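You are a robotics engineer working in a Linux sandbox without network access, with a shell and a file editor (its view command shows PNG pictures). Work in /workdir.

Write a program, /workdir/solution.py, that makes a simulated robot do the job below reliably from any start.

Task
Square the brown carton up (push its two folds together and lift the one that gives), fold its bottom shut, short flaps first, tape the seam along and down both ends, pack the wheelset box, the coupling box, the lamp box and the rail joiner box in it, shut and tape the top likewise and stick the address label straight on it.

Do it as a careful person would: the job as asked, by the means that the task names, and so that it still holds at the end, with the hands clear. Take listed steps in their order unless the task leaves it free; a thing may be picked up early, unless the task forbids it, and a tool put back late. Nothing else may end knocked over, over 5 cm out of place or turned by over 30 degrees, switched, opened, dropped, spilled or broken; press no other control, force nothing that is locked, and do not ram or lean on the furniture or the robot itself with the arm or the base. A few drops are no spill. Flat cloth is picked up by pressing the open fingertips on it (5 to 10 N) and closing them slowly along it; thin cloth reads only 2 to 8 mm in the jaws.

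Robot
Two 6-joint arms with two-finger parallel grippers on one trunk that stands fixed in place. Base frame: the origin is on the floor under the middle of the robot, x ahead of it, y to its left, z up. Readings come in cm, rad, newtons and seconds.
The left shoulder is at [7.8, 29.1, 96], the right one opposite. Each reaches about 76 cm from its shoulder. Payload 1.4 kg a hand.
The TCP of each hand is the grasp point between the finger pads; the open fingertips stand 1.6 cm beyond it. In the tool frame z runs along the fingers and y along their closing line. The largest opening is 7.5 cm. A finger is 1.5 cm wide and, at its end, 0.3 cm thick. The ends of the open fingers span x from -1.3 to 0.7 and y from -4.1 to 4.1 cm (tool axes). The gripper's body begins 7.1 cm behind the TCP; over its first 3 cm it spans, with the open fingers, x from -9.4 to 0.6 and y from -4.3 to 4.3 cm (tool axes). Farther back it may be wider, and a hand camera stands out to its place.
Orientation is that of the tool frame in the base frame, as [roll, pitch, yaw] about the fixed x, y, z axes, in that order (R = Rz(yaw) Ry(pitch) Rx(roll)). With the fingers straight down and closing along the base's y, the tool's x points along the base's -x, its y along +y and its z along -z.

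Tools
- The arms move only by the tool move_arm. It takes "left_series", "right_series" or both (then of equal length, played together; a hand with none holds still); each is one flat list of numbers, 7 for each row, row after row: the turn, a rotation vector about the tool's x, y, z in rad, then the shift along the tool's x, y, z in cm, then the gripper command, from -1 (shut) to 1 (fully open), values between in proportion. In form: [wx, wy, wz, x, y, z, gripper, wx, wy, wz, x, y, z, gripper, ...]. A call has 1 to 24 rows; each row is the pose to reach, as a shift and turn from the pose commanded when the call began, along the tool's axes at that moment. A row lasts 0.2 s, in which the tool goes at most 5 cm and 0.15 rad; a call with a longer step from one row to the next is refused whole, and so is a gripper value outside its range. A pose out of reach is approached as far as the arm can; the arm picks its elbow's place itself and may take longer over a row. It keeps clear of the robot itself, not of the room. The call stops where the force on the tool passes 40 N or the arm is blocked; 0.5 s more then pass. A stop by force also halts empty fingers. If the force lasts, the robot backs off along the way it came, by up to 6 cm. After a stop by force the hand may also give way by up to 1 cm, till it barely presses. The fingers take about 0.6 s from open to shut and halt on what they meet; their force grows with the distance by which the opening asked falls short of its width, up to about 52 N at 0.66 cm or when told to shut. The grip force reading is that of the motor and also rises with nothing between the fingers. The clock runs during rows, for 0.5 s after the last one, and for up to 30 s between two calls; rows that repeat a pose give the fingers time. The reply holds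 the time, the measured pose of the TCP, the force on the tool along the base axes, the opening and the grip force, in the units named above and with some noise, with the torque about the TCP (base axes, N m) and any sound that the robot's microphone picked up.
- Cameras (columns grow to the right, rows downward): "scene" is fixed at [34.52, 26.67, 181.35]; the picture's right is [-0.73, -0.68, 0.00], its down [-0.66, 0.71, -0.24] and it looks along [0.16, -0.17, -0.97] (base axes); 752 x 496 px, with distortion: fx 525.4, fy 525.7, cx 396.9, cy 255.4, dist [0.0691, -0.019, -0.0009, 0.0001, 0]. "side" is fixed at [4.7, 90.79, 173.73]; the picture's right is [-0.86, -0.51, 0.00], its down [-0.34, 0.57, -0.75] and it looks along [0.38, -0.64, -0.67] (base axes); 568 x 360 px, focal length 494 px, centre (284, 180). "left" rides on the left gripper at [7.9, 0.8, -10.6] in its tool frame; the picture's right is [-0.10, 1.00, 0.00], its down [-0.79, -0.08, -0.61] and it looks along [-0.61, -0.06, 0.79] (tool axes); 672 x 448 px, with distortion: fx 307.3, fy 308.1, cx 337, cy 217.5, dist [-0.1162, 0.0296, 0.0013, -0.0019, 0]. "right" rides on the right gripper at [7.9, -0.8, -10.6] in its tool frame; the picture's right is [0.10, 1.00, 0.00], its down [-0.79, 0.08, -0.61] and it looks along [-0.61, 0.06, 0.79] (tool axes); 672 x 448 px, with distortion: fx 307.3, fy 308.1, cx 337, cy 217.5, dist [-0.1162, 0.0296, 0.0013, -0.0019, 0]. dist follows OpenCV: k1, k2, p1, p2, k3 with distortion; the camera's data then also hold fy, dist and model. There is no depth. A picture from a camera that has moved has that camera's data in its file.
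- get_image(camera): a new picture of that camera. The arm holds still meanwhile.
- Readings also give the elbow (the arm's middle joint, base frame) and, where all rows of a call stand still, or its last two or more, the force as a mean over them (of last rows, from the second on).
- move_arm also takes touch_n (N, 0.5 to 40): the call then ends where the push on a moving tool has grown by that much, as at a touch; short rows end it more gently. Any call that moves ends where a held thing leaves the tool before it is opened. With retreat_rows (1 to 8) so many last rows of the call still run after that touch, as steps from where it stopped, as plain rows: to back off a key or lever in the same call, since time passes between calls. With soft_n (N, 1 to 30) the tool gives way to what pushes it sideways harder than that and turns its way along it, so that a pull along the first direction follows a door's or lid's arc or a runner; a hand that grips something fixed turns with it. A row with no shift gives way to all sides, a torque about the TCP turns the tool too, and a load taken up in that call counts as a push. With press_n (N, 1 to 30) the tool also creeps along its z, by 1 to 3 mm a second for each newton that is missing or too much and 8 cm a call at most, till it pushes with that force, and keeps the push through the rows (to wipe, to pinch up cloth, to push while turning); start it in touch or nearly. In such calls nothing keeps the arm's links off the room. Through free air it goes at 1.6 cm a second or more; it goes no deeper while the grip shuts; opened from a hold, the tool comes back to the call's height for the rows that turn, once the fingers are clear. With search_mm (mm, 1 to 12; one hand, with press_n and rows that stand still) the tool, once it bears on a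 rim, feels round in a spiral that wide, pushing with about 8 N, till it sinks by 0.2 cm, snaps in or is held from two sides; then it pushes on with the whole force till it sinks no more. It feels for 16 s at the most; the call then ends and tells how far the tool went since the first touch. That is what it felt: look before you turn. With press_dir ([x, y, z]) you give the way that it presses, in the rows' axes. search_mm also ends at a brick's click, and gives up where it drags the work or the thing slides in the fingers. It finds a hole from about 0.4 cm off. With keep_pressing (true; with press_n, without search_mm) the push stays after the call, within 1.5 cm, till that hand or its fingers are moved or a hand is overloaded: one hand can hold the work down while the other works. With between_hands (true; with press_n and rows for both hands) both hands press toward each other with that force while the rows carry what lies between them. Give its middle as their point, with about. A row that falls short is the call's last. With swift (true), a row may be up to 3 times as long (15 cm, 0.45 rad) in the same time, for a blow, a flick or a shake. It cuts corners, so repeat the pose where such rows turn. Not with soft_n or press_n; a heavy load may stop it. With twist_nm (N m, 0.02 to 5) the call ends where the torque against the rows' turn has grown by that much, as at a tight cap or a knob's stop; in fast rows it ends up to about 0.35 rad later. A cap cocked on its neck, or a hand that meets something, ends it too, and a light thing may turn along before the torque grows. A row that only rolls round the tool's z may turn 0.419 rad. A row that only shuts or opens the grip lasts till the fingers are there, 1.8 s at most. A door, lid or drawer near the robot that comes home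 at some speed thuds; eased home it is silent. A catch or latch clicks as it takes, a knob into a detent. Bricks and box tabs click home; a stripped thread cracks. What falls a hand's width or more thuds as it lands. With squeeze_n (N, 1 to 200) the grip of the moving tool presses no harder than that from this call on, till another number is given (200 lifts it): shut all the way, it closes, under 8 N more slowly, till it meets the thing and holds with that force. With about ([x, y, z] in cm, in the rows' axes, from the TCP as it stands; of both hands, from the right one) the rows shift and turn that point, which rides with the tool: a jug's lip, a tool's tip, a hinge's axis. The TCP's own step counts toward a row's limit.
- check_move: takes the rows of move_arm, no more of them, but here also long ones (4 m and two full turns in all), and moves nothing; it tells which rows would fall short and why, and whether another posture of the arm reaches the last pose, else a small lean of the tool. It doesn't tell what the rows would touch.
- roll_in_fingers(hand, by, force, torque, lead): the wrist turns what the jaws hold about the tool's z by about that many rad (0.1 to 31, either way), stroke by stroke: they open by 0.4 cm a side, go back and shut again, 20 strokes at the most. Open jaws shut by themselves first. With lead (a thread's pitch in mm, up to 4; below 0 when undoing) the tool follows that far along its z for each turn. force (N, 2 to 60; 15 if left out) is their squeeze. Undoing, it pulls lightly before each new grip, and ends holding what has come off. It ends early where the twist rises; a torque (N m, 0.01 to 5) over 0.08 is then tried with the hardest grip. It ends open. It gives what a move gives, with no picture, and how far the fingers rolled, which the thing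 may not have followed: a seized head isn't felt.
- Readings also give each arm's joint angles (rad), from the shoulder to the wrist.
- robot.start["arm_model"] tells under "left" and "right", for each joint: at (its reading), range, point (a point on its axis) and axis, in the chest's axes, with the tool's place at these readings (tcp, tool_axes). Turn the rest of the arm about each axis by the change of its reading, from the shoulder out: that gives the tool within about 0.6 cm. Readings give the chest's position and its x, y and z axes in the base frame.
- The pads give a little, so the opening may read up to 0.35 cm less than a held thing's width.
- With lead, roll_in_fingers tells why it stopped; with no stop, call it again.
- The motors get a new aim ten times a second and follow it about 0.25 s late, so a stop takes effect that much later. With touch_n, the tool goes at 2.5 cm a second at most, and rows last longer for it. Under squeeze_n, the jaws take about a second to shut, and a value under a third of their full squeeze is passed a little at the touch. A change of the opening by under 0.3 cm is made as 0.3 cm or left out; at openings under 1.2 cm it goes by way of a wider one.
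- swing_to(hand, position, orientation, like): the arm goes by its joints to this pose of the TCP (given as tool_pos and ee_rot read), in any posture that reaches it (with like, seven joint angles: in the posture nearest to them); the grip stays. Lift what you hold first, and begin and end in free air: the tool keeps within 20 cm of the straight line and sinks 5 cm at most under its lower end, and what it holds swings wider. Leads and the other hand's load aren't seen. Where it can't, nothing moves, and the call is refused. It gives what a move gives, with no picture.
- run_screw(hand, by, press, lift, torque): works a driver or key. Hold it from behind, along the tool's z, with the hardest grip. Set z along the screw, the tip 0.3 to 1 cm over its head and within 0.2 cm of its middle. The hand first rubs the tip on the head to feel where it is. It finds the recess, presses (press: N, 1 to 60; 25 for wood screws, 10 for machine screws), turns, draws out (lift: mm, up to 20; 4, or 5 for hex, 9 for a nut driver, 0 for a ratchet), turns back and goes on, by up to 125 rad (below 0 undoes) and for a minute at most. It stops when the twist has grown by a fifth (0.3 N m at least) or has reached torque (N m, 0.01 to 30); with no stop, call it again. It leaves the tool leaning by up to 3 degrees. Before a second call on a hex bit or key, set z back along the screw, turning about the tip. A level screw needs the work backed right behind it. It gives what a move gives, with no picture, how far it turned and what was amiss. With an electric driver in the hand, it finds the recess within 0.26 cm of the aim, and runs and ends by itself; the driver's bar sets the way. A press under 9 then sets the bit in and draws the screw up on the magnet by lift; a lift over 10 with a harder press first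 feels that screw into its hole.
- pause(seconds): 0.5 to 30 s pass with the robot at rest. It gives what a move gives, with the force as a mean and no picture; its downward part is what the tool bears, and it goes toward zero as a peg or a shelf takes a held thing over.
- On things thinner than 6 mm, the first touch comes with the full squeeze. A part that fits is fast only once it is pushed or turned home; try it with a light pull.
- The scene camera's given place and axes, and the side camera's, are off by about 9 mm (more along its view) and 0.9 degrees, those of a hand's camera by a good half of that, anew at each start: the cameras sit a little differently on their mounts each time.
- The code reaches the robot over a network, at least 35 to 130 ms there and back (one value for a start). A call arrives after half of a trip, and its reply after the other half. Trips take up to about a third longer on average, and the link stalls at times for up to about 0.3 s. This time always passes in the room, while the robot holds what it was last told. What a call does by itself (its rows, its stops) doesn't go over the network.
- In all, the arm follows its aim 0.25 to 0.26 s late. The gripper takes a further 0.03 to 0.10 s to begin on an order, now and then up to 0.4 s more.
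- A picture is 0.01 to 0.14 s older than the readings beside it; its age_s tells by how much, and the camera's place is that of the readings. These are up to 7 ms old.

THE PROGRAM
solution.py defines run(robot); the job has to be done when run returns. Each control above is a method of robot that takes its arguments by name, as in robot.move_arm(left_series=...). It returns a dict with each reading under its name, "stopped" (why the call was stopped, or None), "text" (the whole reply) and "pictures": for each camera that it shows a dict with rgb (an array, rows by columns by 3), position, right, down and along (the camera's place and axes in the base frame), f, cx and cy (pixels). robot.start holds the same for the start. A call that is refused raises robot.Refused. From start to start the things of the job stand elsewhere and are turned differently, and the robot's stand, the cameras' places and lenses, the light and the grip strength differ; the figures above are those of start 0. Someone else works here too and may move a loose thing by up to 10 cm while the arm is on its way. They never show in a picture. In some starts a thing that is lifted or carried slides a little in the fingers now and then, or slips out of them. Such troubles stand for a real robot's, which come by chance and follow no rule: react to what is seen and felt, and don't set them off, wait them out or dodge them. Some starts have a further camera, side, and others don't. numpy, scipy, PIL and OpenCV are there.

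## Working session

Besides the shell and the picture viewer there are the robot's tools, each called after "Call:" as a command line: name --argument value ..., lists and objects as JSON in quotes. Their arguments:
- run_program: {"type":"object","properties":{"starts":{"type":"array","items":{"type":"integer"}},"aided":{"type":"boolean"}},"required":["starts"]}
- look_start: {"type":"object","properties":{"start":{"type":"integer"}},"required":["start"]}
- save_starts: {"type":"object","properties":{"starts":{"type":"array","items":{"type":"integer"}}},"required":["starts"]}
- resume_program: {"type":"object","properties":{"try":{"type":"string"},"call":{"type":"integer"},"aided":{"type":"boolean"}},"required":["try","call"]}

Start 0 reads:
t: 0.0
left_tool_pos: [28.77, 16.9, 103.06]
left_ee_rot: [-3.14, 0.0, 3.138]
left_ft_force: [-0.6, -0.1, 0.0]
left_ft_torque: [-0.03, -0.02, 0.02]
left_gripper_width: 7.49
left_grasp_force: 0.0
left_joint angles: [0.449, 0.129, 0.0, 1.485, 1.525, 1.569, 0.445]
left_elbow: [10.88, 27.6, 122.18]
right_tool_pos: [39.75, -30.0, 88.48]
right_ee_rot: [3.14, -0.004, -3.14]
right_ft_force: [-0.4, -0.2, 0.6]
right_ft_torque: [0.0, -0.01, 0.01]
right_gripper_width: 7.49
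right_grasp_force: 0.0
right_joint angles: [0.0, 0.473, 0.0, 1.62, 1.052, 1.569, -0.002]
right_elbow: [20.0, -30.01, 119.51]
chest position: [0.0, 0.01, 96.02]
chest axes: [[1.0, 0.0, 0.0], [0.0, 1.0, 0.0], [0.0, 0.0, 1.0]]
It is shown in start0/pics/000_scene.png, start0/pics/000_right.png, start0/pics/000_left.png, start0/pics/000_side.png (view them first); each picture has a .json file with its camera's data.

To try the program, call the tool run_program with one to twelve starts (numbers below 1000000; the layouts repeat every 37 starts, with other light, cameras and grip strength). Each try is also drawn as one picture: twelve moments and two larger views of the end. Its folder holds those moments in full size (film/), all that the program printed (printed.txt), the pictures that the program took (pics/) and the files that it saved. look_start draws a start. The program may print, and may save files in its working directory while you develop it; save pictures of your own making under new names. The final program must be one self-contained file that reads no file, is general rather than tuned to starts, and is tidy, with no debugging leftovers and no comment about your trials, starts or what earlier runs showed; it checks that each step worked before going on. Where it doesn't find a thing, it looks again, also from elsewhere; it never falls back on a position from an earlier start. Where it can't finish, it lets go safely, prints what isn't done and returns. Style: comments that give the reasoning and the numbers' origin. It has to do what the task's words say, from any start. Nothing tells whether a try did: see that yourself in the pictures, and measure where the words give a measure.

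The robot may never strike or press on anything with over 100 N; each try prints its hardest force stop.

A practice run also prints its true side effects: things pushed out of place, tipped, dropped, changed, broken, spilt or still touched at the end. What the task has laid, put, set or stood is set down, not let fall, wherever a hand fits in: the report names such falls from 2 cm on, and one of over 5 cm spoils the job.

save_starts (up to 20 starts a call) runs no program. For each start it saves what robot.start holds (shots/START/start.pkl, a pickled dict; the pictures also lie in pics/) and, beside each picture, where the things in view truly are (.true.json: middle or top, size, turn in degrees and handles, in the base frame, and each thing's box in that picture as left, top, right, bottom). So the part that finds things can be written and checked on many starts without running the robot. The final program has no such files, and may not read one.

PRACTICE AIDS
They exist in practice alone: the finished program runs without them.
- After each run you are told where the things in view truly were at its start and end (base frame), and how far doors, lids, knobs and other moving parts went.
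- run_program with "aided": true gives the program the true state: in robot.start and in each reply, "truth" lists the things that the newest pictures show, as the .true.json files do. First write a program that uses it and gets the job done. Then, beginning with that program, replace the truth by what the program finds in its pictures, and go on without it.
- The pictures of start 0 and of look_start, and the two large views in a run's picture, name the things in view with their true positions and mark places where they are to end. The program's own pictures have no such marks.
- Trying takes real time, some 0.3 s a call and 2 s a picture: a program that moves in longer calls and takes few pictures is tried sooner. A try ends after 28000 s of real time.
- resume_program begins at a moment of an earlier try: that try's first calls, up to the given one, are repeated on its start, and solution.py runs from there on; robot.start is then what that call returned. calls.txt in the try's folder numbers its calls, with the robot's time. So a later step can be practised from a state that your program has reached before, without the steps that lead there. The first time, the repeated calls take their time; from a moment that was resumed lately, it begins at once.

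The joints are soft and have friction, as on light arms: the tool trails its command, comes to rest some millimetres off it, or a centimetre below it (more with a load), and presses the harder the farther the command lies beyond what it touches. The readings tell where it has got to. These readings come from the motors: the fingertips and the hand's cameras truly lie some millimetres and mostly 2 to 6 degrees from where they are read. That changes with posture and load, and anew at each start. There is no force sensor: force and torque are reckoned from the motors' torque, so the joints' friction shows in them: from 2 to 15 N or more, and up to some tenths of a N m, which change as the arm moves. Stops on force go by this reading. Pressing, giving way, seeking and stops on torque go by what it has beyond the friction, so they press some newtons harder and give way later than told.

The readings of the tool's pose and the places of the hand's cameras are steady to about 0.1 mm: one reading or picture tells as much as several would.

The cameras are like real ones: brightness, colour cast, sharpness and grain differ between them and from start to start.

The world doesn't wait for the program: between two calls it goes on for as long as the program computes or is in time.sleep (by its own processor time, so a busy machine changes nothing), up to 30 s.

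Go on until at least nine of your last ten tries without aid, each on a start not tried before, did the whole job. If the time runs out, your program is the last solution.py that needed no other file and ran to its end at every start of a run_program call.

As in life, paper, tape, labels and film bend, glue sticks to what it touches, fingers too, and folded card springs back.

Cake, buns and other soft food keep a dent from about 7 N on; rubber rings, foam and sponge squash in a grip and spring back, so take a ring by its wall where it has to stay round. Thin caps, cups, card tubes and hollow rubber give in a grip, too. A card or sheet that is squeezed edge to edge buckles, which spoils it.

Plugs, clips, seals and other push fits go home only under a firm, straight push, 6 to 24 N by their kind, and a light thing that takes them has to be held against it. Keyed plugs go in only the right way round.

```bash
cd /workdir; ls -laR . | head -60; cat start0/pics/*.json | head -200; nproc; free -g; python3 -c "import numpy, scipy, cv2, PIL, sys; print(sys.version, numpy.__version__, scipy.__version__, cv2.__version__)"
```

```text
.:
total 16
drwxr-xr-x  4 agent agent 4096 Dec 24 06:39 .
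drwxr-xr-x 22 root  root  4096 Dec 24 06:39 ..
drwxr-xr-x  2 agent agent 4096 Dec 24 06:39 pics
drwxr-xr-x  3 agent agent 4096 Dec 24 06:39 start0

./pics:
total 8
drwxr-xr-x 2 agent agent 4096 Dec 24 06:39 .
drwxr-xr-x 4 agent agent 4096 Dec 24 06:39 ..

./start0:
total 12
drwxr-xr-x 3 agent agent 4096 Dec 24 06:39 .
drwxr-xr-x 4 agent agent 4096 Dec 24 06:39 ..
drwxr-xr-x 2 agent agent 4096 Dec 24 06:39 pics

./start0/pics:
total 1808
drwxr-xr-x 2 agent agent   4096 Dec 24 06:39 .
drwxr-xr-x 3 agent agent   4096 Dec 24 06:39 ..
-rw-r--r-- 1 agent agent    275 Jan  1  1970 000_left.json
-rw-r--r-- 1 agent agent 407203 Jan  1  1970 000_left.png
-rw-r--r-- 1 agent agent    274 Jan  1  1970 000_right.json
-rw-r--r-- 1 agent agent 467761 Jan  1  1970 000_right.png
-rw-r--r-- 1 agent agent    275 Jan  1  1970 000_scene.json
-rw-r--r-- 1 agent agent 583937 Jan  1  1970 000_scene.png
-rw-r--r-- 1 agent agent    194 Jan  1  1970 000_side.json
-rw-r--r-- 1 agent agent 357849 Jan  1  1970 000_side.png
{"position": [20.89, 17.74, 113.66], "right": [0.1001, 0.9949, -0.003], "down": [0.7868, -0.0773, 0.6123], "along": [0.609, -0.0638, -0.7906], "f": 307.3, "cx": 337.0, "cy": 217.5, "fy": 308.1, "dist": [-0.1162, 0.0296, 0.0013, -0.0019, 0], "model": "radial", "age_s": 0.042}{"position": [31.81, -30.83, 99.14], "right": [-0.0992, 0.995, 0.0023], "down": [0.7888, 0.0772, 0.6098], "along": [0.6065, 0.0624, -0.7925], "f": 307.3, "cx": 337.0, "cy": 217.5, "fy": 308.1, "dist": [-0.1162, 0.0296, 0.0013, -0.0019, 0], "model": "radial", "age_s": 0.032}{"position": [34.52, 26.67, 181.35], "right": [-0.7312, -0.6821, 0.0], "down": [-0.6627, 0.7104, -0.2368], "along": [0.1615, -0.1732, -0.9716], "f": 525.4, "cx": 396.9, "cy": 255.4, "fy": 525.7, "dist": [0.0691, -0.019, -0.0009, 0.0001, 0], "model":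 "radial", "age_s": 0.076}{"position": [4.7, 90.79, 173.73], "right": [-0.858, -0.5137, 0.0], "down": [-0.3423, 0.5716, -0.7457], "along": [0.3831, -0.6398, -0.6663], "f": 494.5, "cx": 284.0, "cy": 180.0, "age_s": 0.045}2
               total        used        free      shared  buff/cache   available
Mem:               3           0           3           0           0           3
Swap:              0           0           0
3.13.15 (main, Aug  5 2026, 12:25:43) [GCC 15.3.0] 2.3.5 1.16.1 4.12.0
```

View /workdir/start0/pics/000_scene.png

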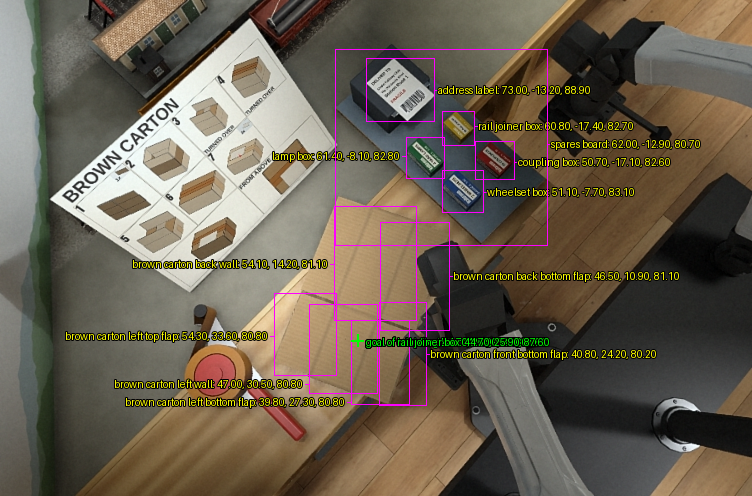

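View /workdir/start0/pics/000_side.png

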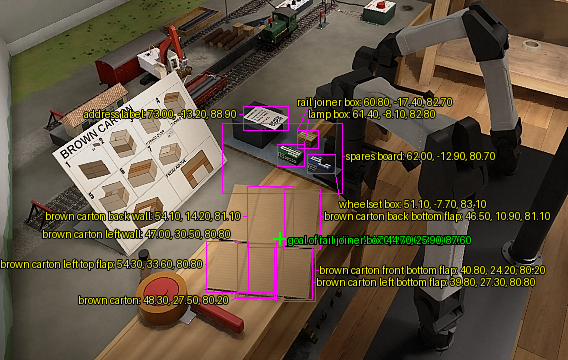

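View /workdir/start0/pics/000_left.png

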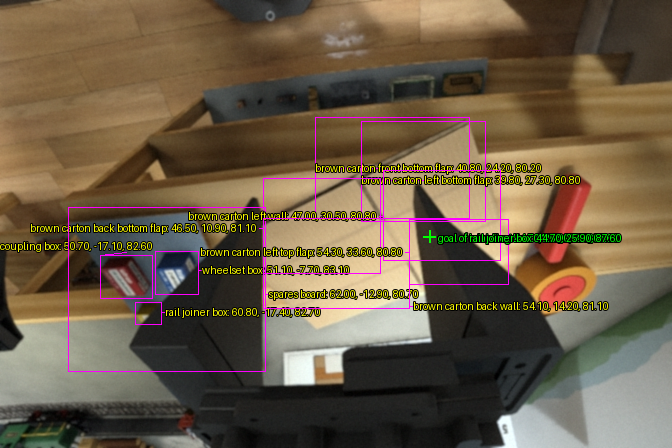

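View /workdir/start0/pics/000_right.png

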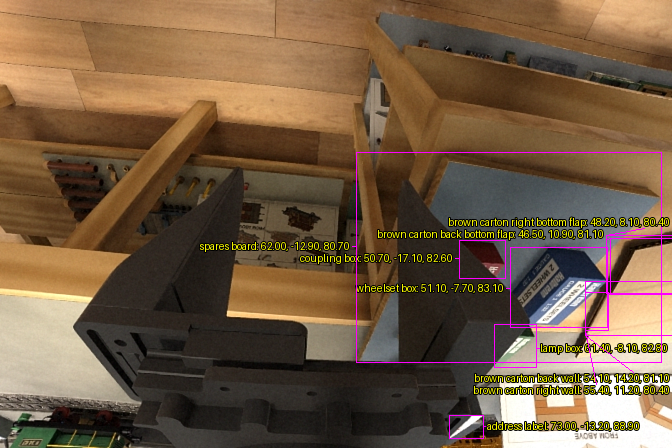

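Call:
save_starts --starts '[0,1,2,3,4,5,6,7,8,9,10,11,12,13,14,15,16,17,18,19]'

```text
shots/0: start.pkl, pics/000_scene.true.json, pics/000_right.true.json, pics/000_left.true.json, pics/000_side.true.json
shots/1: start.pkl, pics/000_scene.true.json, pics/000_right.true.json, pics/000_left.true.json, pics/000_side.true.json
shots/2: start.pkl, pics/000_scene.true.json, pics/000_right.true.json, pics/000_left.true.json, pics/000_side.true.json
shots/3: start.pkl, pics/000_scene.true.json, pics/000_right.true.json, pics/000_left.true.json, pics/000_side.true.json
shots/4: start.pkl, pics/000_scene.true.json, pics/000_right.true.json, pics/000_left.true.json, pics/000_side.true.json
shots/5: start.pkl, pics/000_scene.true.json, pics/000_right.true.json, pics/000_left.true.json, pics/000_side.true.json
shots/6: start.pkl, pics/000_scene.true.json, pics/000_right.true.json, pics/000_left.true.json, pics/000_side.true.json
shots/7: start.pkl, pics/000_scene.true.json, pics/000_right.true.json, pics/000_left.true.json, pics/000_side.true.json
shots/8: start.pkl, pics/000_scene.true.json, pics/000_right.true.json, pics/000_left.true.json, pics/000_side.true.json
shots/9: start.pkl, pics/000_scene.true.json, pics/000_right.true.json, pics/000_left.true.json, pics/000_side.true.json
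shots/10: start.pkl, pics/000_scene.true.json, pics/000_right.true.json, pics/000_left.true.json, pics/000_side.true.json
shots/11: start.pkl, pics/000_scene.true.json, pics/000_right.true.json, pics/000_left.true.json, pics/000_side.true.json
shots/12: start.pkl, pics/000_scene.true.json, pics/000_right.true.json, pics/000_left.true.json, pics/000_side.true.json
shots/13: start.pkl, pics/000_scene.true.json, pics/000_right.true.json, pics/000_left.true.json, pics/000_side.true.json
shots/14: start.pkl, pics/000_scene.true.json, pics/000_right.true.json, pics/000_left.true.json, pics/000_side.true.json
shots/15: start.pkl, pics/000_scene.true.json, pics/000_right.true.json, pics/000_left.true.json, pics/000_side.true.json
shots/16: start.pkl, pics/000_scene.true.json, pics/000_right.true.json, pics/000_left.true.json, pics/000_side.true.json
shots/17: start.pkl, pics/000_scene.true.json, pics/000_right.true.json, pics/000_left.true.json, pics/000_side.true.json
shots/18: start.pkl, pics/000_scene.true.json, pics/000_right.true.json, pics/000_left.true.json, pics/000_side.true.json
shots/19: start.pkl, pics/000_scene.true.json, pics/000_right.true.json, pics/000_left.true.json, pics/000_side.true.json
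```

```bash
cd /workdir; ls -R shots/0; python3 -c "
import json
d=json.load(open('shots/0/pics/000_scene.true.json'))
print(type(d))
for x in (d if isinstance(d,list) else d.items()): print(x)
"; python3 -c "
import pickle
d=pickle.load(open('shots/0/start.pkl','rb'))
for k,v in d.items():
    if k=='pictures':
        for c,p in v.items(): print(c,{a:(b if a!='rgb' else b.shape) for a,b in p.items()})
    else: print(k,':',v)
"
```

```text
shots/0:
pics
start.pkl

shots/0/pics:
000_left.json
000_left.png
000_left.true.json
000_right.json
000_right.png
000_right.true.json
000_scene.json
000_scene.png
000_scene.true.json
000_side.json
000_side.png
000_side.true.json
<class 'dict'>
('time_s', 0.0)
('things', [{'name': 'brown carton', 'centre': [48.3, 27.5, 80.2], 'size': [21.0, 9.1, 0.4], 'yaw': -67.0, 'tilt': 0, 'foot_top_z': [80.0, 80.3]}, {'name': 'wheelset box', 'centre': [51.1, -7.7, 83.1], 'size': [7.0, 4.0, 3.4], 'yaw': -2.0, 'tilt': 0, 'foot_top_z': [81.4, 84.8], 'box': [442, 170, 483, 212]}, {'name': 'brown carton inside', 'top': [44.7, 25.9, 87.6], 'size': [19.8, 13.3], 'yaw': -67.0}, {'name': 'coupling box', 'centre': [50.7, -17.1, 82.6], 'size': [6.2, 4.2, 2.4], 'yaw': 0.0, 'tilt': 0, 'foot_top_z': [81.4, 83.8], 'box': [475, 141, 514, 179]}, {'name': 'lamp box', 'centre': [61.4, -8.1, 82.8], 'size': [7.2, 3.6, 2.8], 'yaw': -4.0, 'tilt': 0, 'foot_top_z': [81.4, 84.2], 'box': [406, 137, 444, 178]}, {'name': 'rail joiner box', 'centre': [60.8, -17.4, 82.7], 'size': [5.2, 3.6, 2.6], 'yaw': -4.0, 'tilt': 0, 'foot_top_z': [81.4, 84.0], 'box': [442, 111, 474, 145]}, {'name': 'address label', 'centre': [73.0, -13.2, 88.9], 'size': [7.6, 11.4, 0.0], 'yaw': -92.0, 'tilt': 0, 'foot_top_z': [88.8, 89.0], 'box': [366, 58, 434, 121]}, {'name': 'brown carton front bottom flap',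 'centre': [40.8, 24.2, 80.2], 'handles': [[36.8, 26.2, 80.2]], 'moves': 'turns', 'axis': [-0.4, 0.92, 0.0], 'pivot': [44.1, 25.7, 80.2], 'now': 0.0, 'shut_open': [90.0, 0.0], 'box': [379, 302, 426, 405]}, {'name': 'brown carton left bottom flap', 'centre': [39.8, 27.3, 80.8], 'handles': [[38.1, 24.1, 80.9]], 'moves': 'turns', 'axis': [0.4, -0.92, 0.03], 'pivot': [43.2, 28.8, 80.8], 'now': 0.0, 'shut_open': [90.0, 0.0], 'box': [351, 320, 409, 404]}, {'name': 'brown carton back bottom flap', 'centre': [46.5, 10.9, 81.1], 'handles': [[45.3, 6.6, 81.1]], 'moves': 'turns', 'axis': [0.4, -0.92, 0.0], 'pivot': [49.9, 12.4, 81.1], 'now': 0.0, 'shut_open': [90.0, 0.0], 'box': [380, 222, 449, 330]}, {'name': 'spares board', 'centre': [62.0, -12.9, 80.7], 'size': [19.0, 42.0, 1.4], 'yaw': -92.0, 'tilt': 0, 'foot_top_z': [80.0, 81.4], 'box': [335, 49, 547, 245]}, {'name': 'brown carton right bottom flap', 'centre': [48.2, 8.1, 80.4], 'handles': [[44.7, 9.1, 80.3]], 'moves': 'turns', 'axis': [-0.4, 0.92, -0.03], 'pivot': [51.6, 9.5, 80.4], 'now': -0.0, 'shut_open': [90.0, 0.0]}, {'name': 'brown carton left wall', 'centre': [47.0, 30.5, 80.8], 'moves': 'turns', 'axis': [-0.92, -0.4, 0.0], 'pivot': [49.9, 23.8, 80.9], 'now': 2.0, 'shut_open': [90.0, 0.0], 'box': [309, 304, 377, 393]}, {'name': 'brown carton back wall', 'centre': [54.1, 14.2, 81.1], 'moves': 'turns', 'axis': [-0.92, -0.4, 0.0], 'pivot': [58.3, 4.6, 80.9], 'now': 178.0, 'shut_open': [90.0, 0.0], 'box': [334, 206, 416, 320]}, {'name': 'brown carton right wall', 'centre': [55.4, 11.2, 80.4], 'moves': 'turns', 'axis': [-0.92, -0.4, 0.0], 'pivot': [52.5, 17.9, 80.3], 'now': 2.0, 'shut_open': [90.0, 0.0]}, {'name': 'brown carton left top flap', 'centre': [54.3, 33.6, 80.8], 'handles': [[56.9, 34.7, 80.8]], 'moves': 'turns',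 'axis': [-0.4, 0.92, -0.03], 'pivot': [50.9, 32.1, 80.8], 'now': 0.0, 'shut_open': [90.0, 0.0], 'box': [274, 293, 336, 375]}])
stopped : None
text : t: 0.0
left_tool_pos: [28.77, 16.9, 103.06]
left_ee_rot: [-3.14, 0.0, 3.138]
left_ft_force: [-0.6, -0.1, 0.0]
left_ft_torque: [-0.03, -0.02, 0.02]
left_gripper_width: 7.49
left_grasp_force: 0.0
left_joint angles: [0.449, 0.129, 0.0, 1.485, 1.525, 1.569, 0.445]
left_elbow: [10.88, 27.6, 122.18]
right_tool_pos: [39.75, -30.0, 88.48]
right_ee_rot: [3.14, -0.004, -3.14]
right_ft_force: [-0.4, -0.2, 0.6]
right_ft_torque: [0.0, -0.01, 0.01]
right_gripper_width: 7.49
right_grasp_force: 0.0
right_joint angles: [0.0, 0.473, 0.0, 1.62, 1.052, 1.569, -0.002]
right_elbow: [20.0, -30.01, 119.51]
chest position: [0.0, 0.01, 96.02]
chest axes: [[1.0, 0.0, 0.0], [0.0, 1.0, 0.0], [0.0, 0.0, 1.0]]
t : 0.0
left_tool_pos : [28.77, 16.9, 103.06]
left_ee_rot : [-3.14, 0.0, 3.138]
left_ft_force : [-0.6, -0.1, 0.0]
left_ft_torque : [-0.03, -0.02, 0.02]
left_gripper_width : 7.49
left_grasp_force : 0.0
left_joint angles : [0.449, 0.129, 0.0, 1.485, 1.525, 1.569, 0.445]
left_elbow : [10.88, 27.6, 122.18]
right_tool_pos : [39.75, -30.0, 88.48]
right_ee_rot : [3.14, -0.004, -3.14]
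right_ft_force : [-0.4, -0.2, 0.6]
right_ft_torque : [0.0, -0.01, 0.01]
right_gripper_width : 7.49
right_grasp_force : 0.0
right_joint angles : [0.0, 0.473, 0.0, 1.62, 1.052, 1.569, -0.002]
right_elbow : [20.0, -30.01, 119.51]
chest position : [0.0, 0.01, 96.02]
chest axes : [[1.0, 0.0, 0.0], [0.0, 1.0, 0.0], [0.0, 0.0, 1.0]]
scene {'position': array([ 34.52,  26.67, 181.35]), 'right': array([-0.7312, -0.6821,  0.    ]), 'down': array([-0.6627,  0.7104, -0.2368]), 'along': array([ 0.1615, -0.1732, -0.9716]), 'f': 525.4, 'cx': 396.9, 'cy': 255.4, 'fy': 525.7, 'dist': array([ 0.0691, -0.019 , -0.0009,  0.0001,  0.    ]), 'model': 'radial', 'age_s': 0.076, 'rgb': (496, 752, 3)}
right {'position': array([ 31.81, -30.83,  99.14]), 'right': array([-0.0992,  0.995 ,  0.0023]), 'down': array([0.7888, 0.0772, 0.6098]), 'along': array([ 0.6065,  0.0624, -0.7925]), 'f': 307.3, 'cx': 337.0, 'cy': 217.5, 'fy': 308.1, 'dist': array([-0.1162,  0.0296,  0.0013, -0.0019,  0.    ]), 'model': 'radial', 'age_s': 0.032, 'rgb': (448, 672, 3)}
left {'position': array([ 20.89,  17.74, 113.66]), 'right': array([ 0.1001,  0.9949, -0.003 ]), 'down': array([ 0.7868, -0.0773,  0.6123]), 'along': array([ 0.609 , -0.0638, -0.7906]), 'f': 307.3, 'cx': 337.0, 'cy': 217.5, 'fy': 308.1, 'dist': array([-0.1162,  0.0296,  0.0013, -0.0019,  0.    ]), 'model': 'radial', 'age_s': 0.042, 'rgb': (448, 672, 3)}
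side {'position': array([  4.7 ,  90.79, 173.73]), 'right': array([-0.858 , -0.5137,  0.    ]), 'down': array([-0.3423,  0.5716, -0.7457]), 'along': array([ 0.3831, -0.6398, -0.6663]), 'f': 494.5, 'cx': 284.0, 'cy': 180.0, 'age_s': 0.045, 'rgb': (360, 568, 3)}
arm_model : {'left': {'at': [0.4482, 0.13003, 0.0, 1.48545, 1.52542, 1.56818, 0.44523], 'range': [[-2.58309, 3.01942], [-1.53589, 2.05949], [0.0, 0.0], [0.03491, 3.05433], [-1.53589, 1.53589], [0.03491, 3.10669], [-2.05949, 2.05949]], 'point': [[6.0, 30.0, -4.09], [7.8, 29.13, 0.0], [7.8, 29.13, 0.0], [10.89, 27.65, 26.18], [33.19, 16.93, 31.08], [36.75, 15.21, 23.68], [33.19, 16.92, 20.15]], 'axis': [[0.0, 0.0, -1.0], [0.4333, 0.9012, 0.0], [0.0, 0.0, 0.0], [0.4333, 0.9012, 0.0], [0.4333, 0.9012, 0.0], [0.9012, -0.4333, 0.0007], [0.0005, 0.0026, 1.0]], 'slides': [False, False, False, False, False, False, False], 'tcp': [28.78, 16.9, 7.05], 'tool_axes': [[-1.0, 0.003, 0.0005], [0.003, 1.0, -0.0026], [-0.0005, -0.0026, -1.0]]}, 'right': {'at': [-0.00035, 0.47264, 0.0, 1.62054, 1.05174, 1.56818, -0.00227], 'range': [[-2.58309, 3.01942], [-1.53589, 2.05949], [0.0, 0.0], [0.03491, 3.05433], [-1.53589, 1.53589], [0.03491, 3.10669], [-2.05949, 2.05949]], 'point': [[6.0, -30.0, -4.09], [8.0, -30.0, 0.0], [8.0, -30.0, 0.0], [20.02, -30.0, 23.51], [44.24, -30.01, 16.48], [48.17, -30.01, 9.07], [44.21, -30.0, 5.55]], 'axis': [[0.0, 0.0, 1.0], [0.0003, 1.0, 0.0], [0.0, 0.0, 0.0], [0.0003, 1.0, 0.0], [0.0003, 1.0, 0.0], [-1.0, 0.0003, 0.0033], [-0.0033, 0.0026, -1.0]], 'slides': [False, False, False, False, False, False, False], 'tcp': [39.76, -29.98, -7.53], 'tool_axes': [[-1.0, -0.0019, 0.0033], [-0.0019, 1.0, 0.0026], [-0.0033, 0.0026, -1.0]]}}
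```

```bash
cd /workdir; mkdir -p v; python3 -c "
from PIL import Image
im=Image.open('shots/0/pics/000_scene.png')
im.resize((1504,992),Image.LANCZOS).save('v/a.png')
im.crop((40,0,350,300)).rotate(-42,Image.BICUBIC,expand=True).resize((1400,1400),Image.LANCZOS).save('v/b.png')
im=Image.open('shots/0/pics/000_side.png')
im.resize((1420,900),Image.LANCZOS).save('v/c.png')
"
```

```text
(no output)
```

View /workdir/v/a.png

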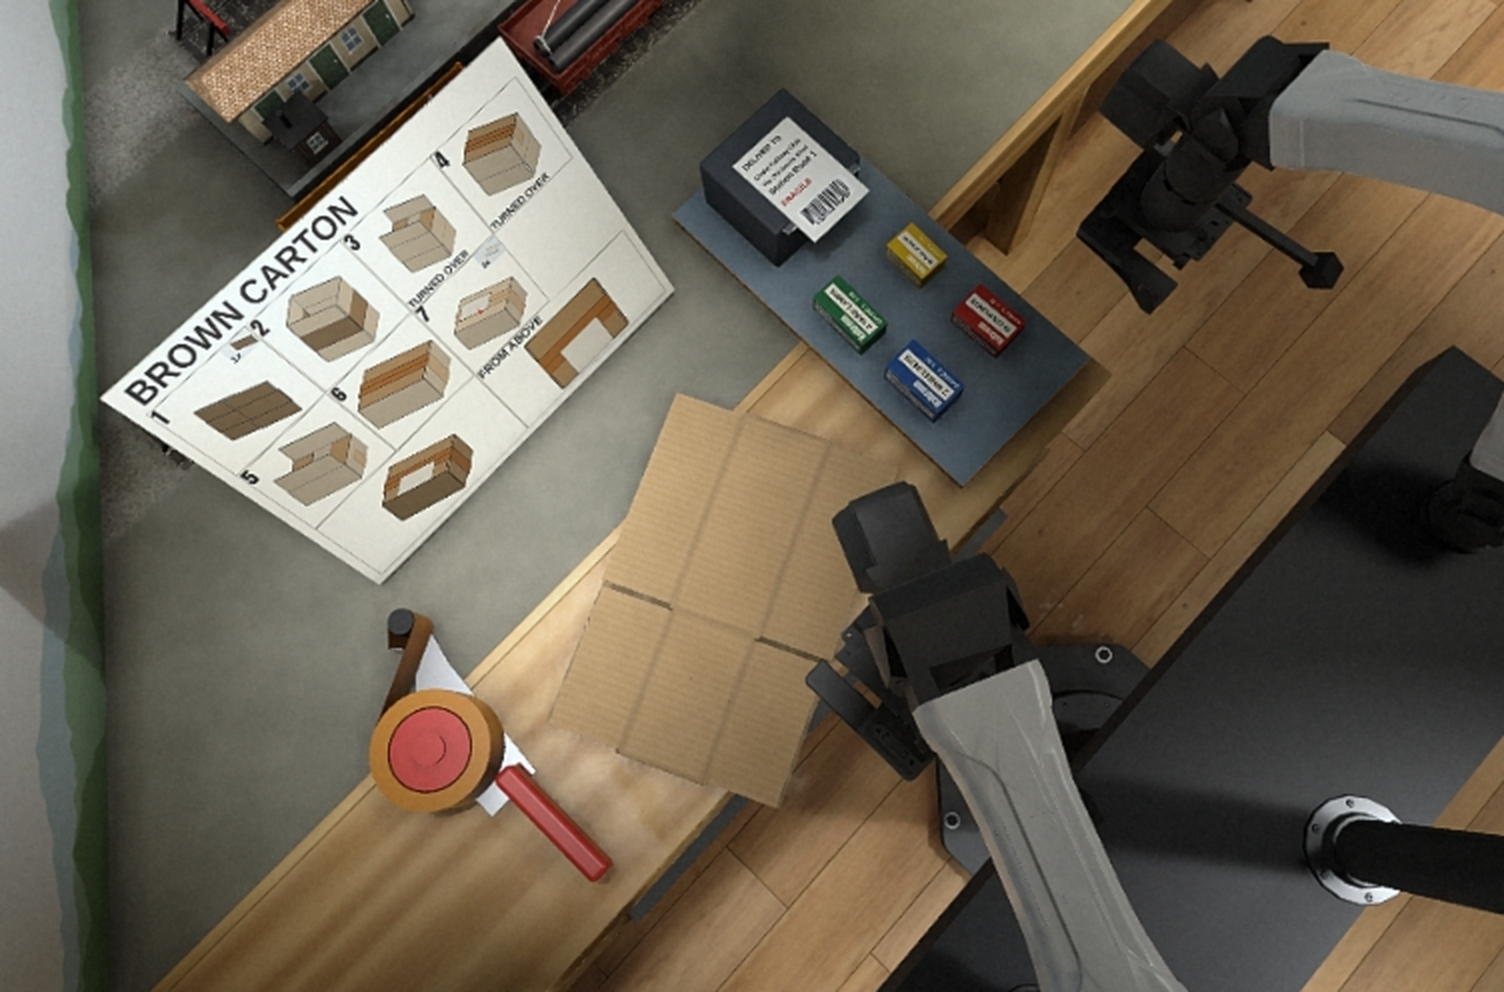

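View /workdir/v/b.png

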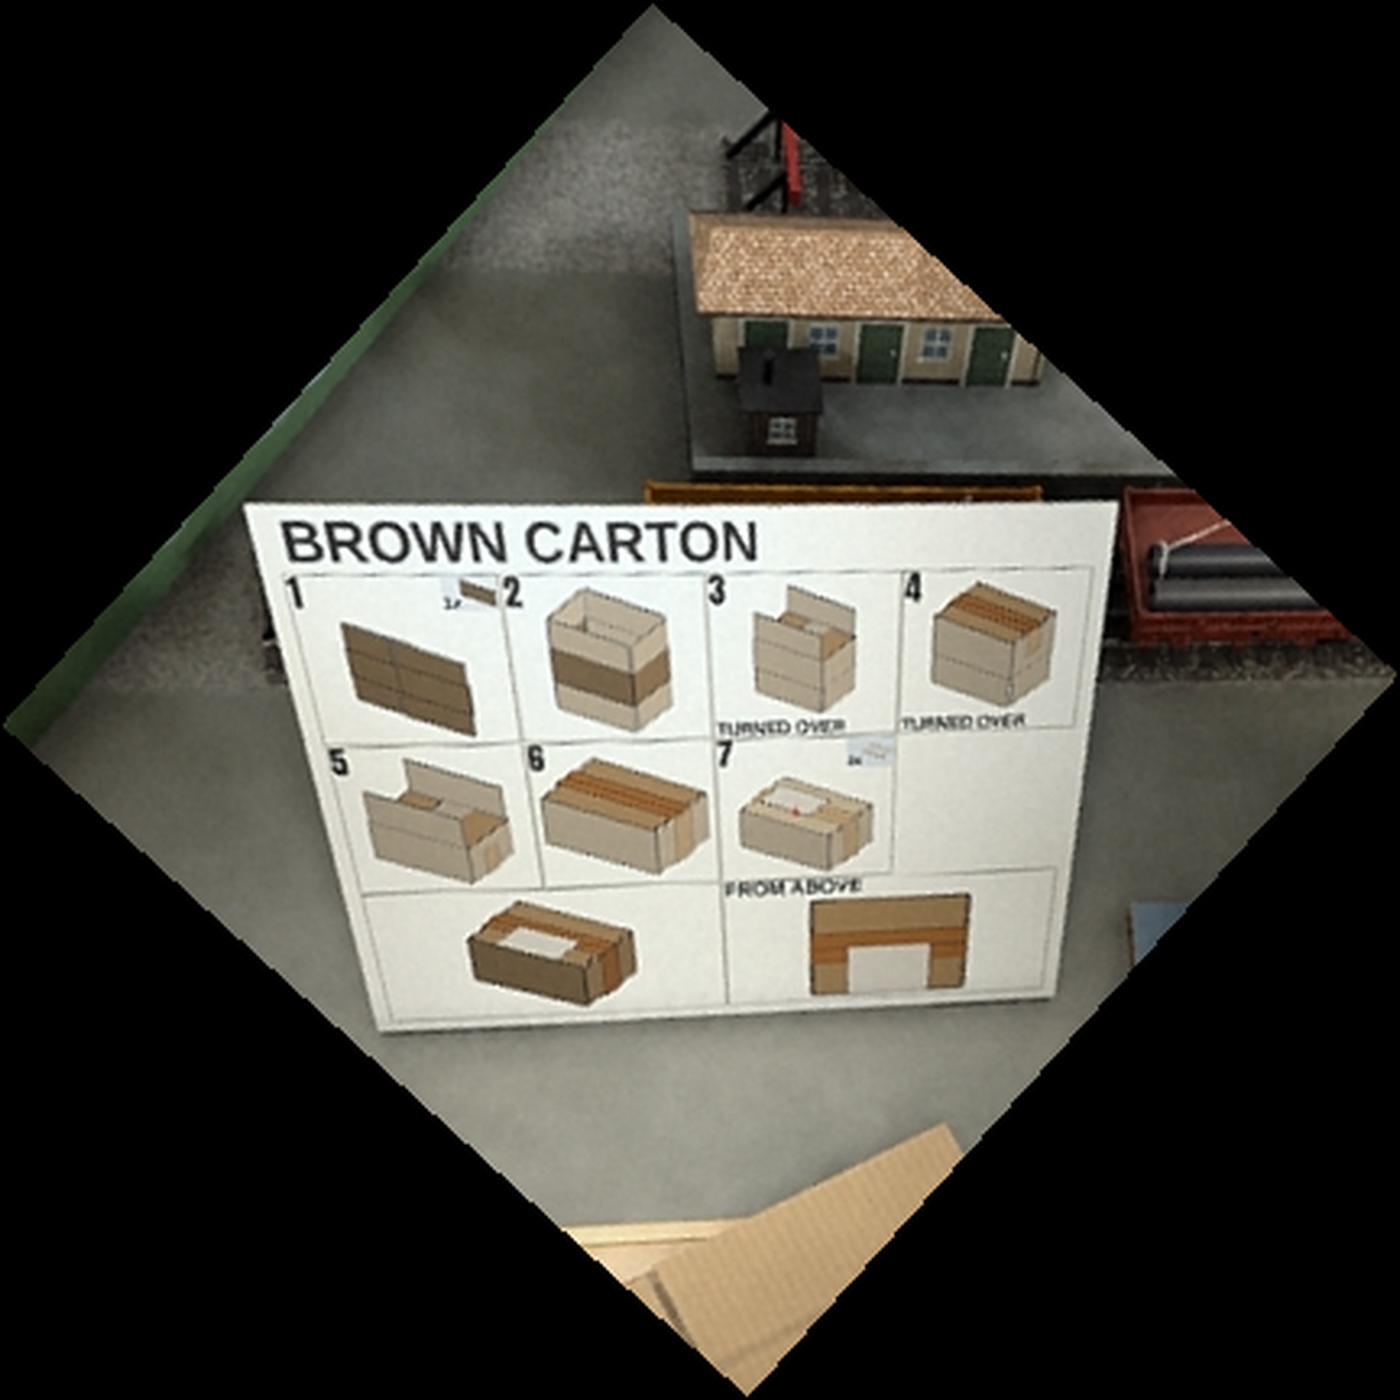

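View /workdir/v/c.png

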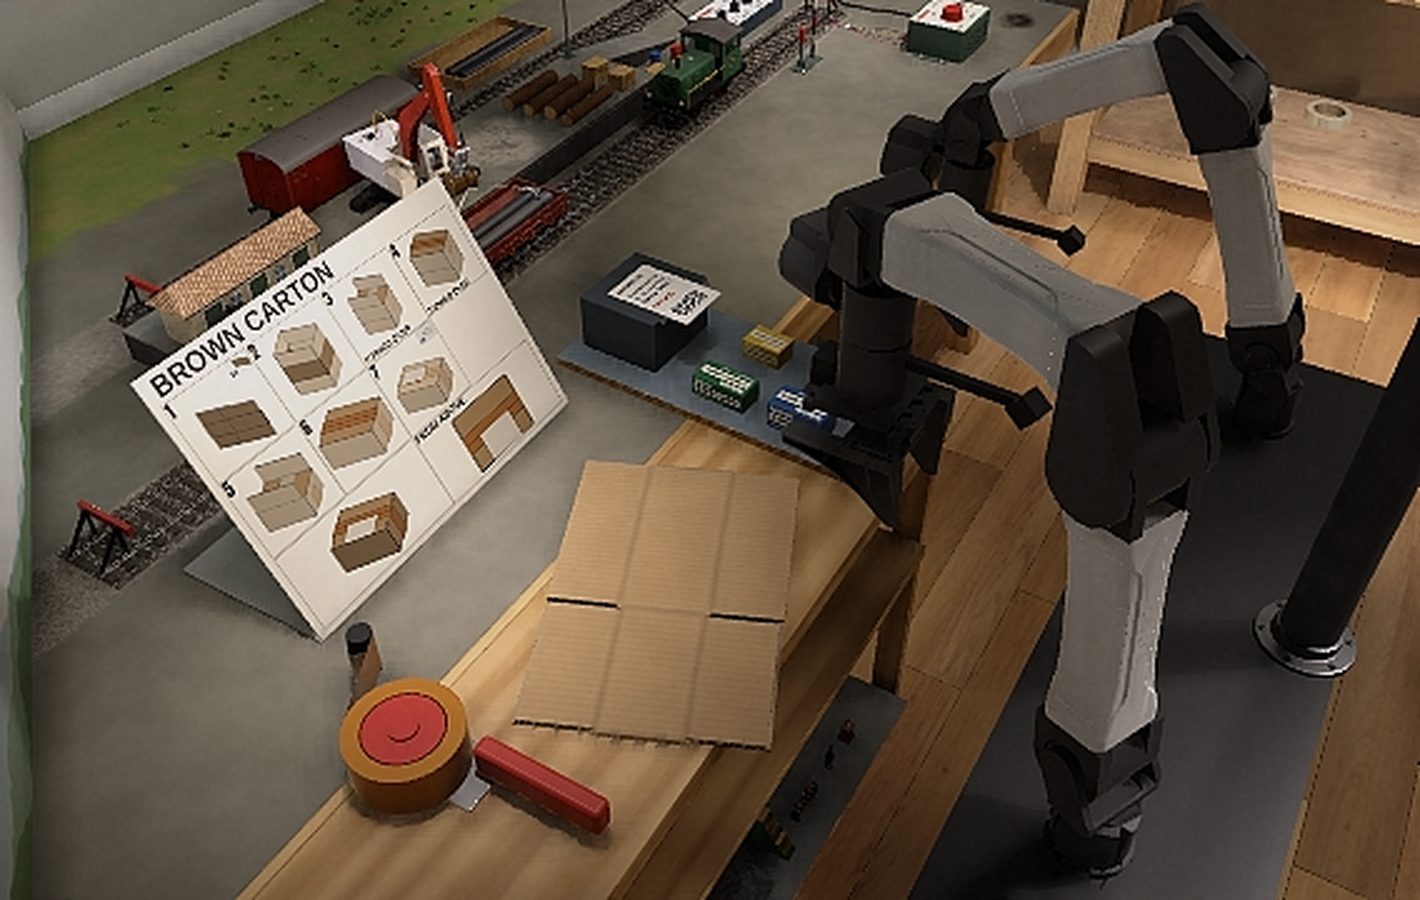

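Call:
save_starts --starts '[20,21,22,23,24,25,26,27,28,29,30,31,32,33,34,35,36]'

```text
shots/20: start.pkl, pics/000_scene.true.json, pics/000_right.true.json, pics/000_left.true.json, pics/000_side.true.json
shots/21: start.pkl, pics/000_scene.true.json, pics/000_right.true.json, pics/000_left.true.json, pics/000_side.true.json
shots/22: start.pkl, pics/000_scene.true.json, pics/000_right.true.json, pics/000_left.true.json, pics/000_side.true.json
shots/23: start.pkl, pics/000_scene.true.json, pics/000_right.true.json, pics/000_left.true.json, pics/000_side.true.json
shots/24: start.pkl, pics/000_scene.true.json, pics/000_right.true.json, pics/000_left.true.json, pics/000_side.true.json
shots/25: start.pkl, pics/000_scene.true.json, pics/000_right.true.json, pics/000_left.true.json, pics/000_side.true.json
shots/26: start.pkl, pics/000_scene.true.json, pics/000_right.true.json, pics/000_left.true.json, pics/000_side.true.json
shots/27: start.pkl, pics/000_scene.true.json, pics/000_right.true.json, pics/000_left.true.json, pics/000_side.true.json
shots/28: start.pkl, pics/000_scene.true.json, pics/000_right.true.json, pics/000_left.true.json, pics/000_side.true.json
shots/29: start.pkl, pics/000_scene.true.json, pics/000_right.true.json, pics/000_left.true.json, pics/000_side.true.json
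shots/30: start.pkl, pics/000_scene.true.json, pics/000_right.true.json, pics/000_left.true.json, pics/000_side.true.json
shots/31: start.pkl, pics/000_scene.true.json, pics/000_right.true.json, pics/000_left.true.json, pics/000_side.true.json
shots/32: start.pkl, pics/000_scene.true.json, pics/000_right.true.json, pics/000_left.true.json, pics/000_side.true.json
shots/33: start.pkl, pics/000_scene.true.json, pics/000_right.true.json, pics/000_left.true.json, pics/000_side.true.json
shots/34: start.pkl, pics/000_scene.true.json, pics/000_right.true.json, pics/000_left.true.json, pics/000_side.true.json
shots/35: start.pkl, pics/000_scene.true.json, pics/000_right.true.json, pics/000_left.true.json, pics/000_side.true.json
shots/36: start.pkl, pics/000_scene.true.json, pics/000_right.true.json, pics/000_left.true.json, pics/000_side.true.json
```

```bash
cd /workdir; python3 -c "
from PIL import Image, ImageDraw
for k in range(2):
    W=Image.new('RGB',(752*3*2//3+0,496*4*2//3))
    for i in range(12):
        s=k*12+i
        if s>19: continue
        im=Image.open(f'shots/{s}/pics/000_scene.png').convert('RGB').resize((501,330),Image.LANCZOS)
        ImageDraw.Draw(im).text((5,5),str(s),fill=(255,255,0))
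        W.paste(im,((i%3)*501,(i//3)*330))
    W.save(f'v/m{k}.png')
"
```

```text
(no output)
```

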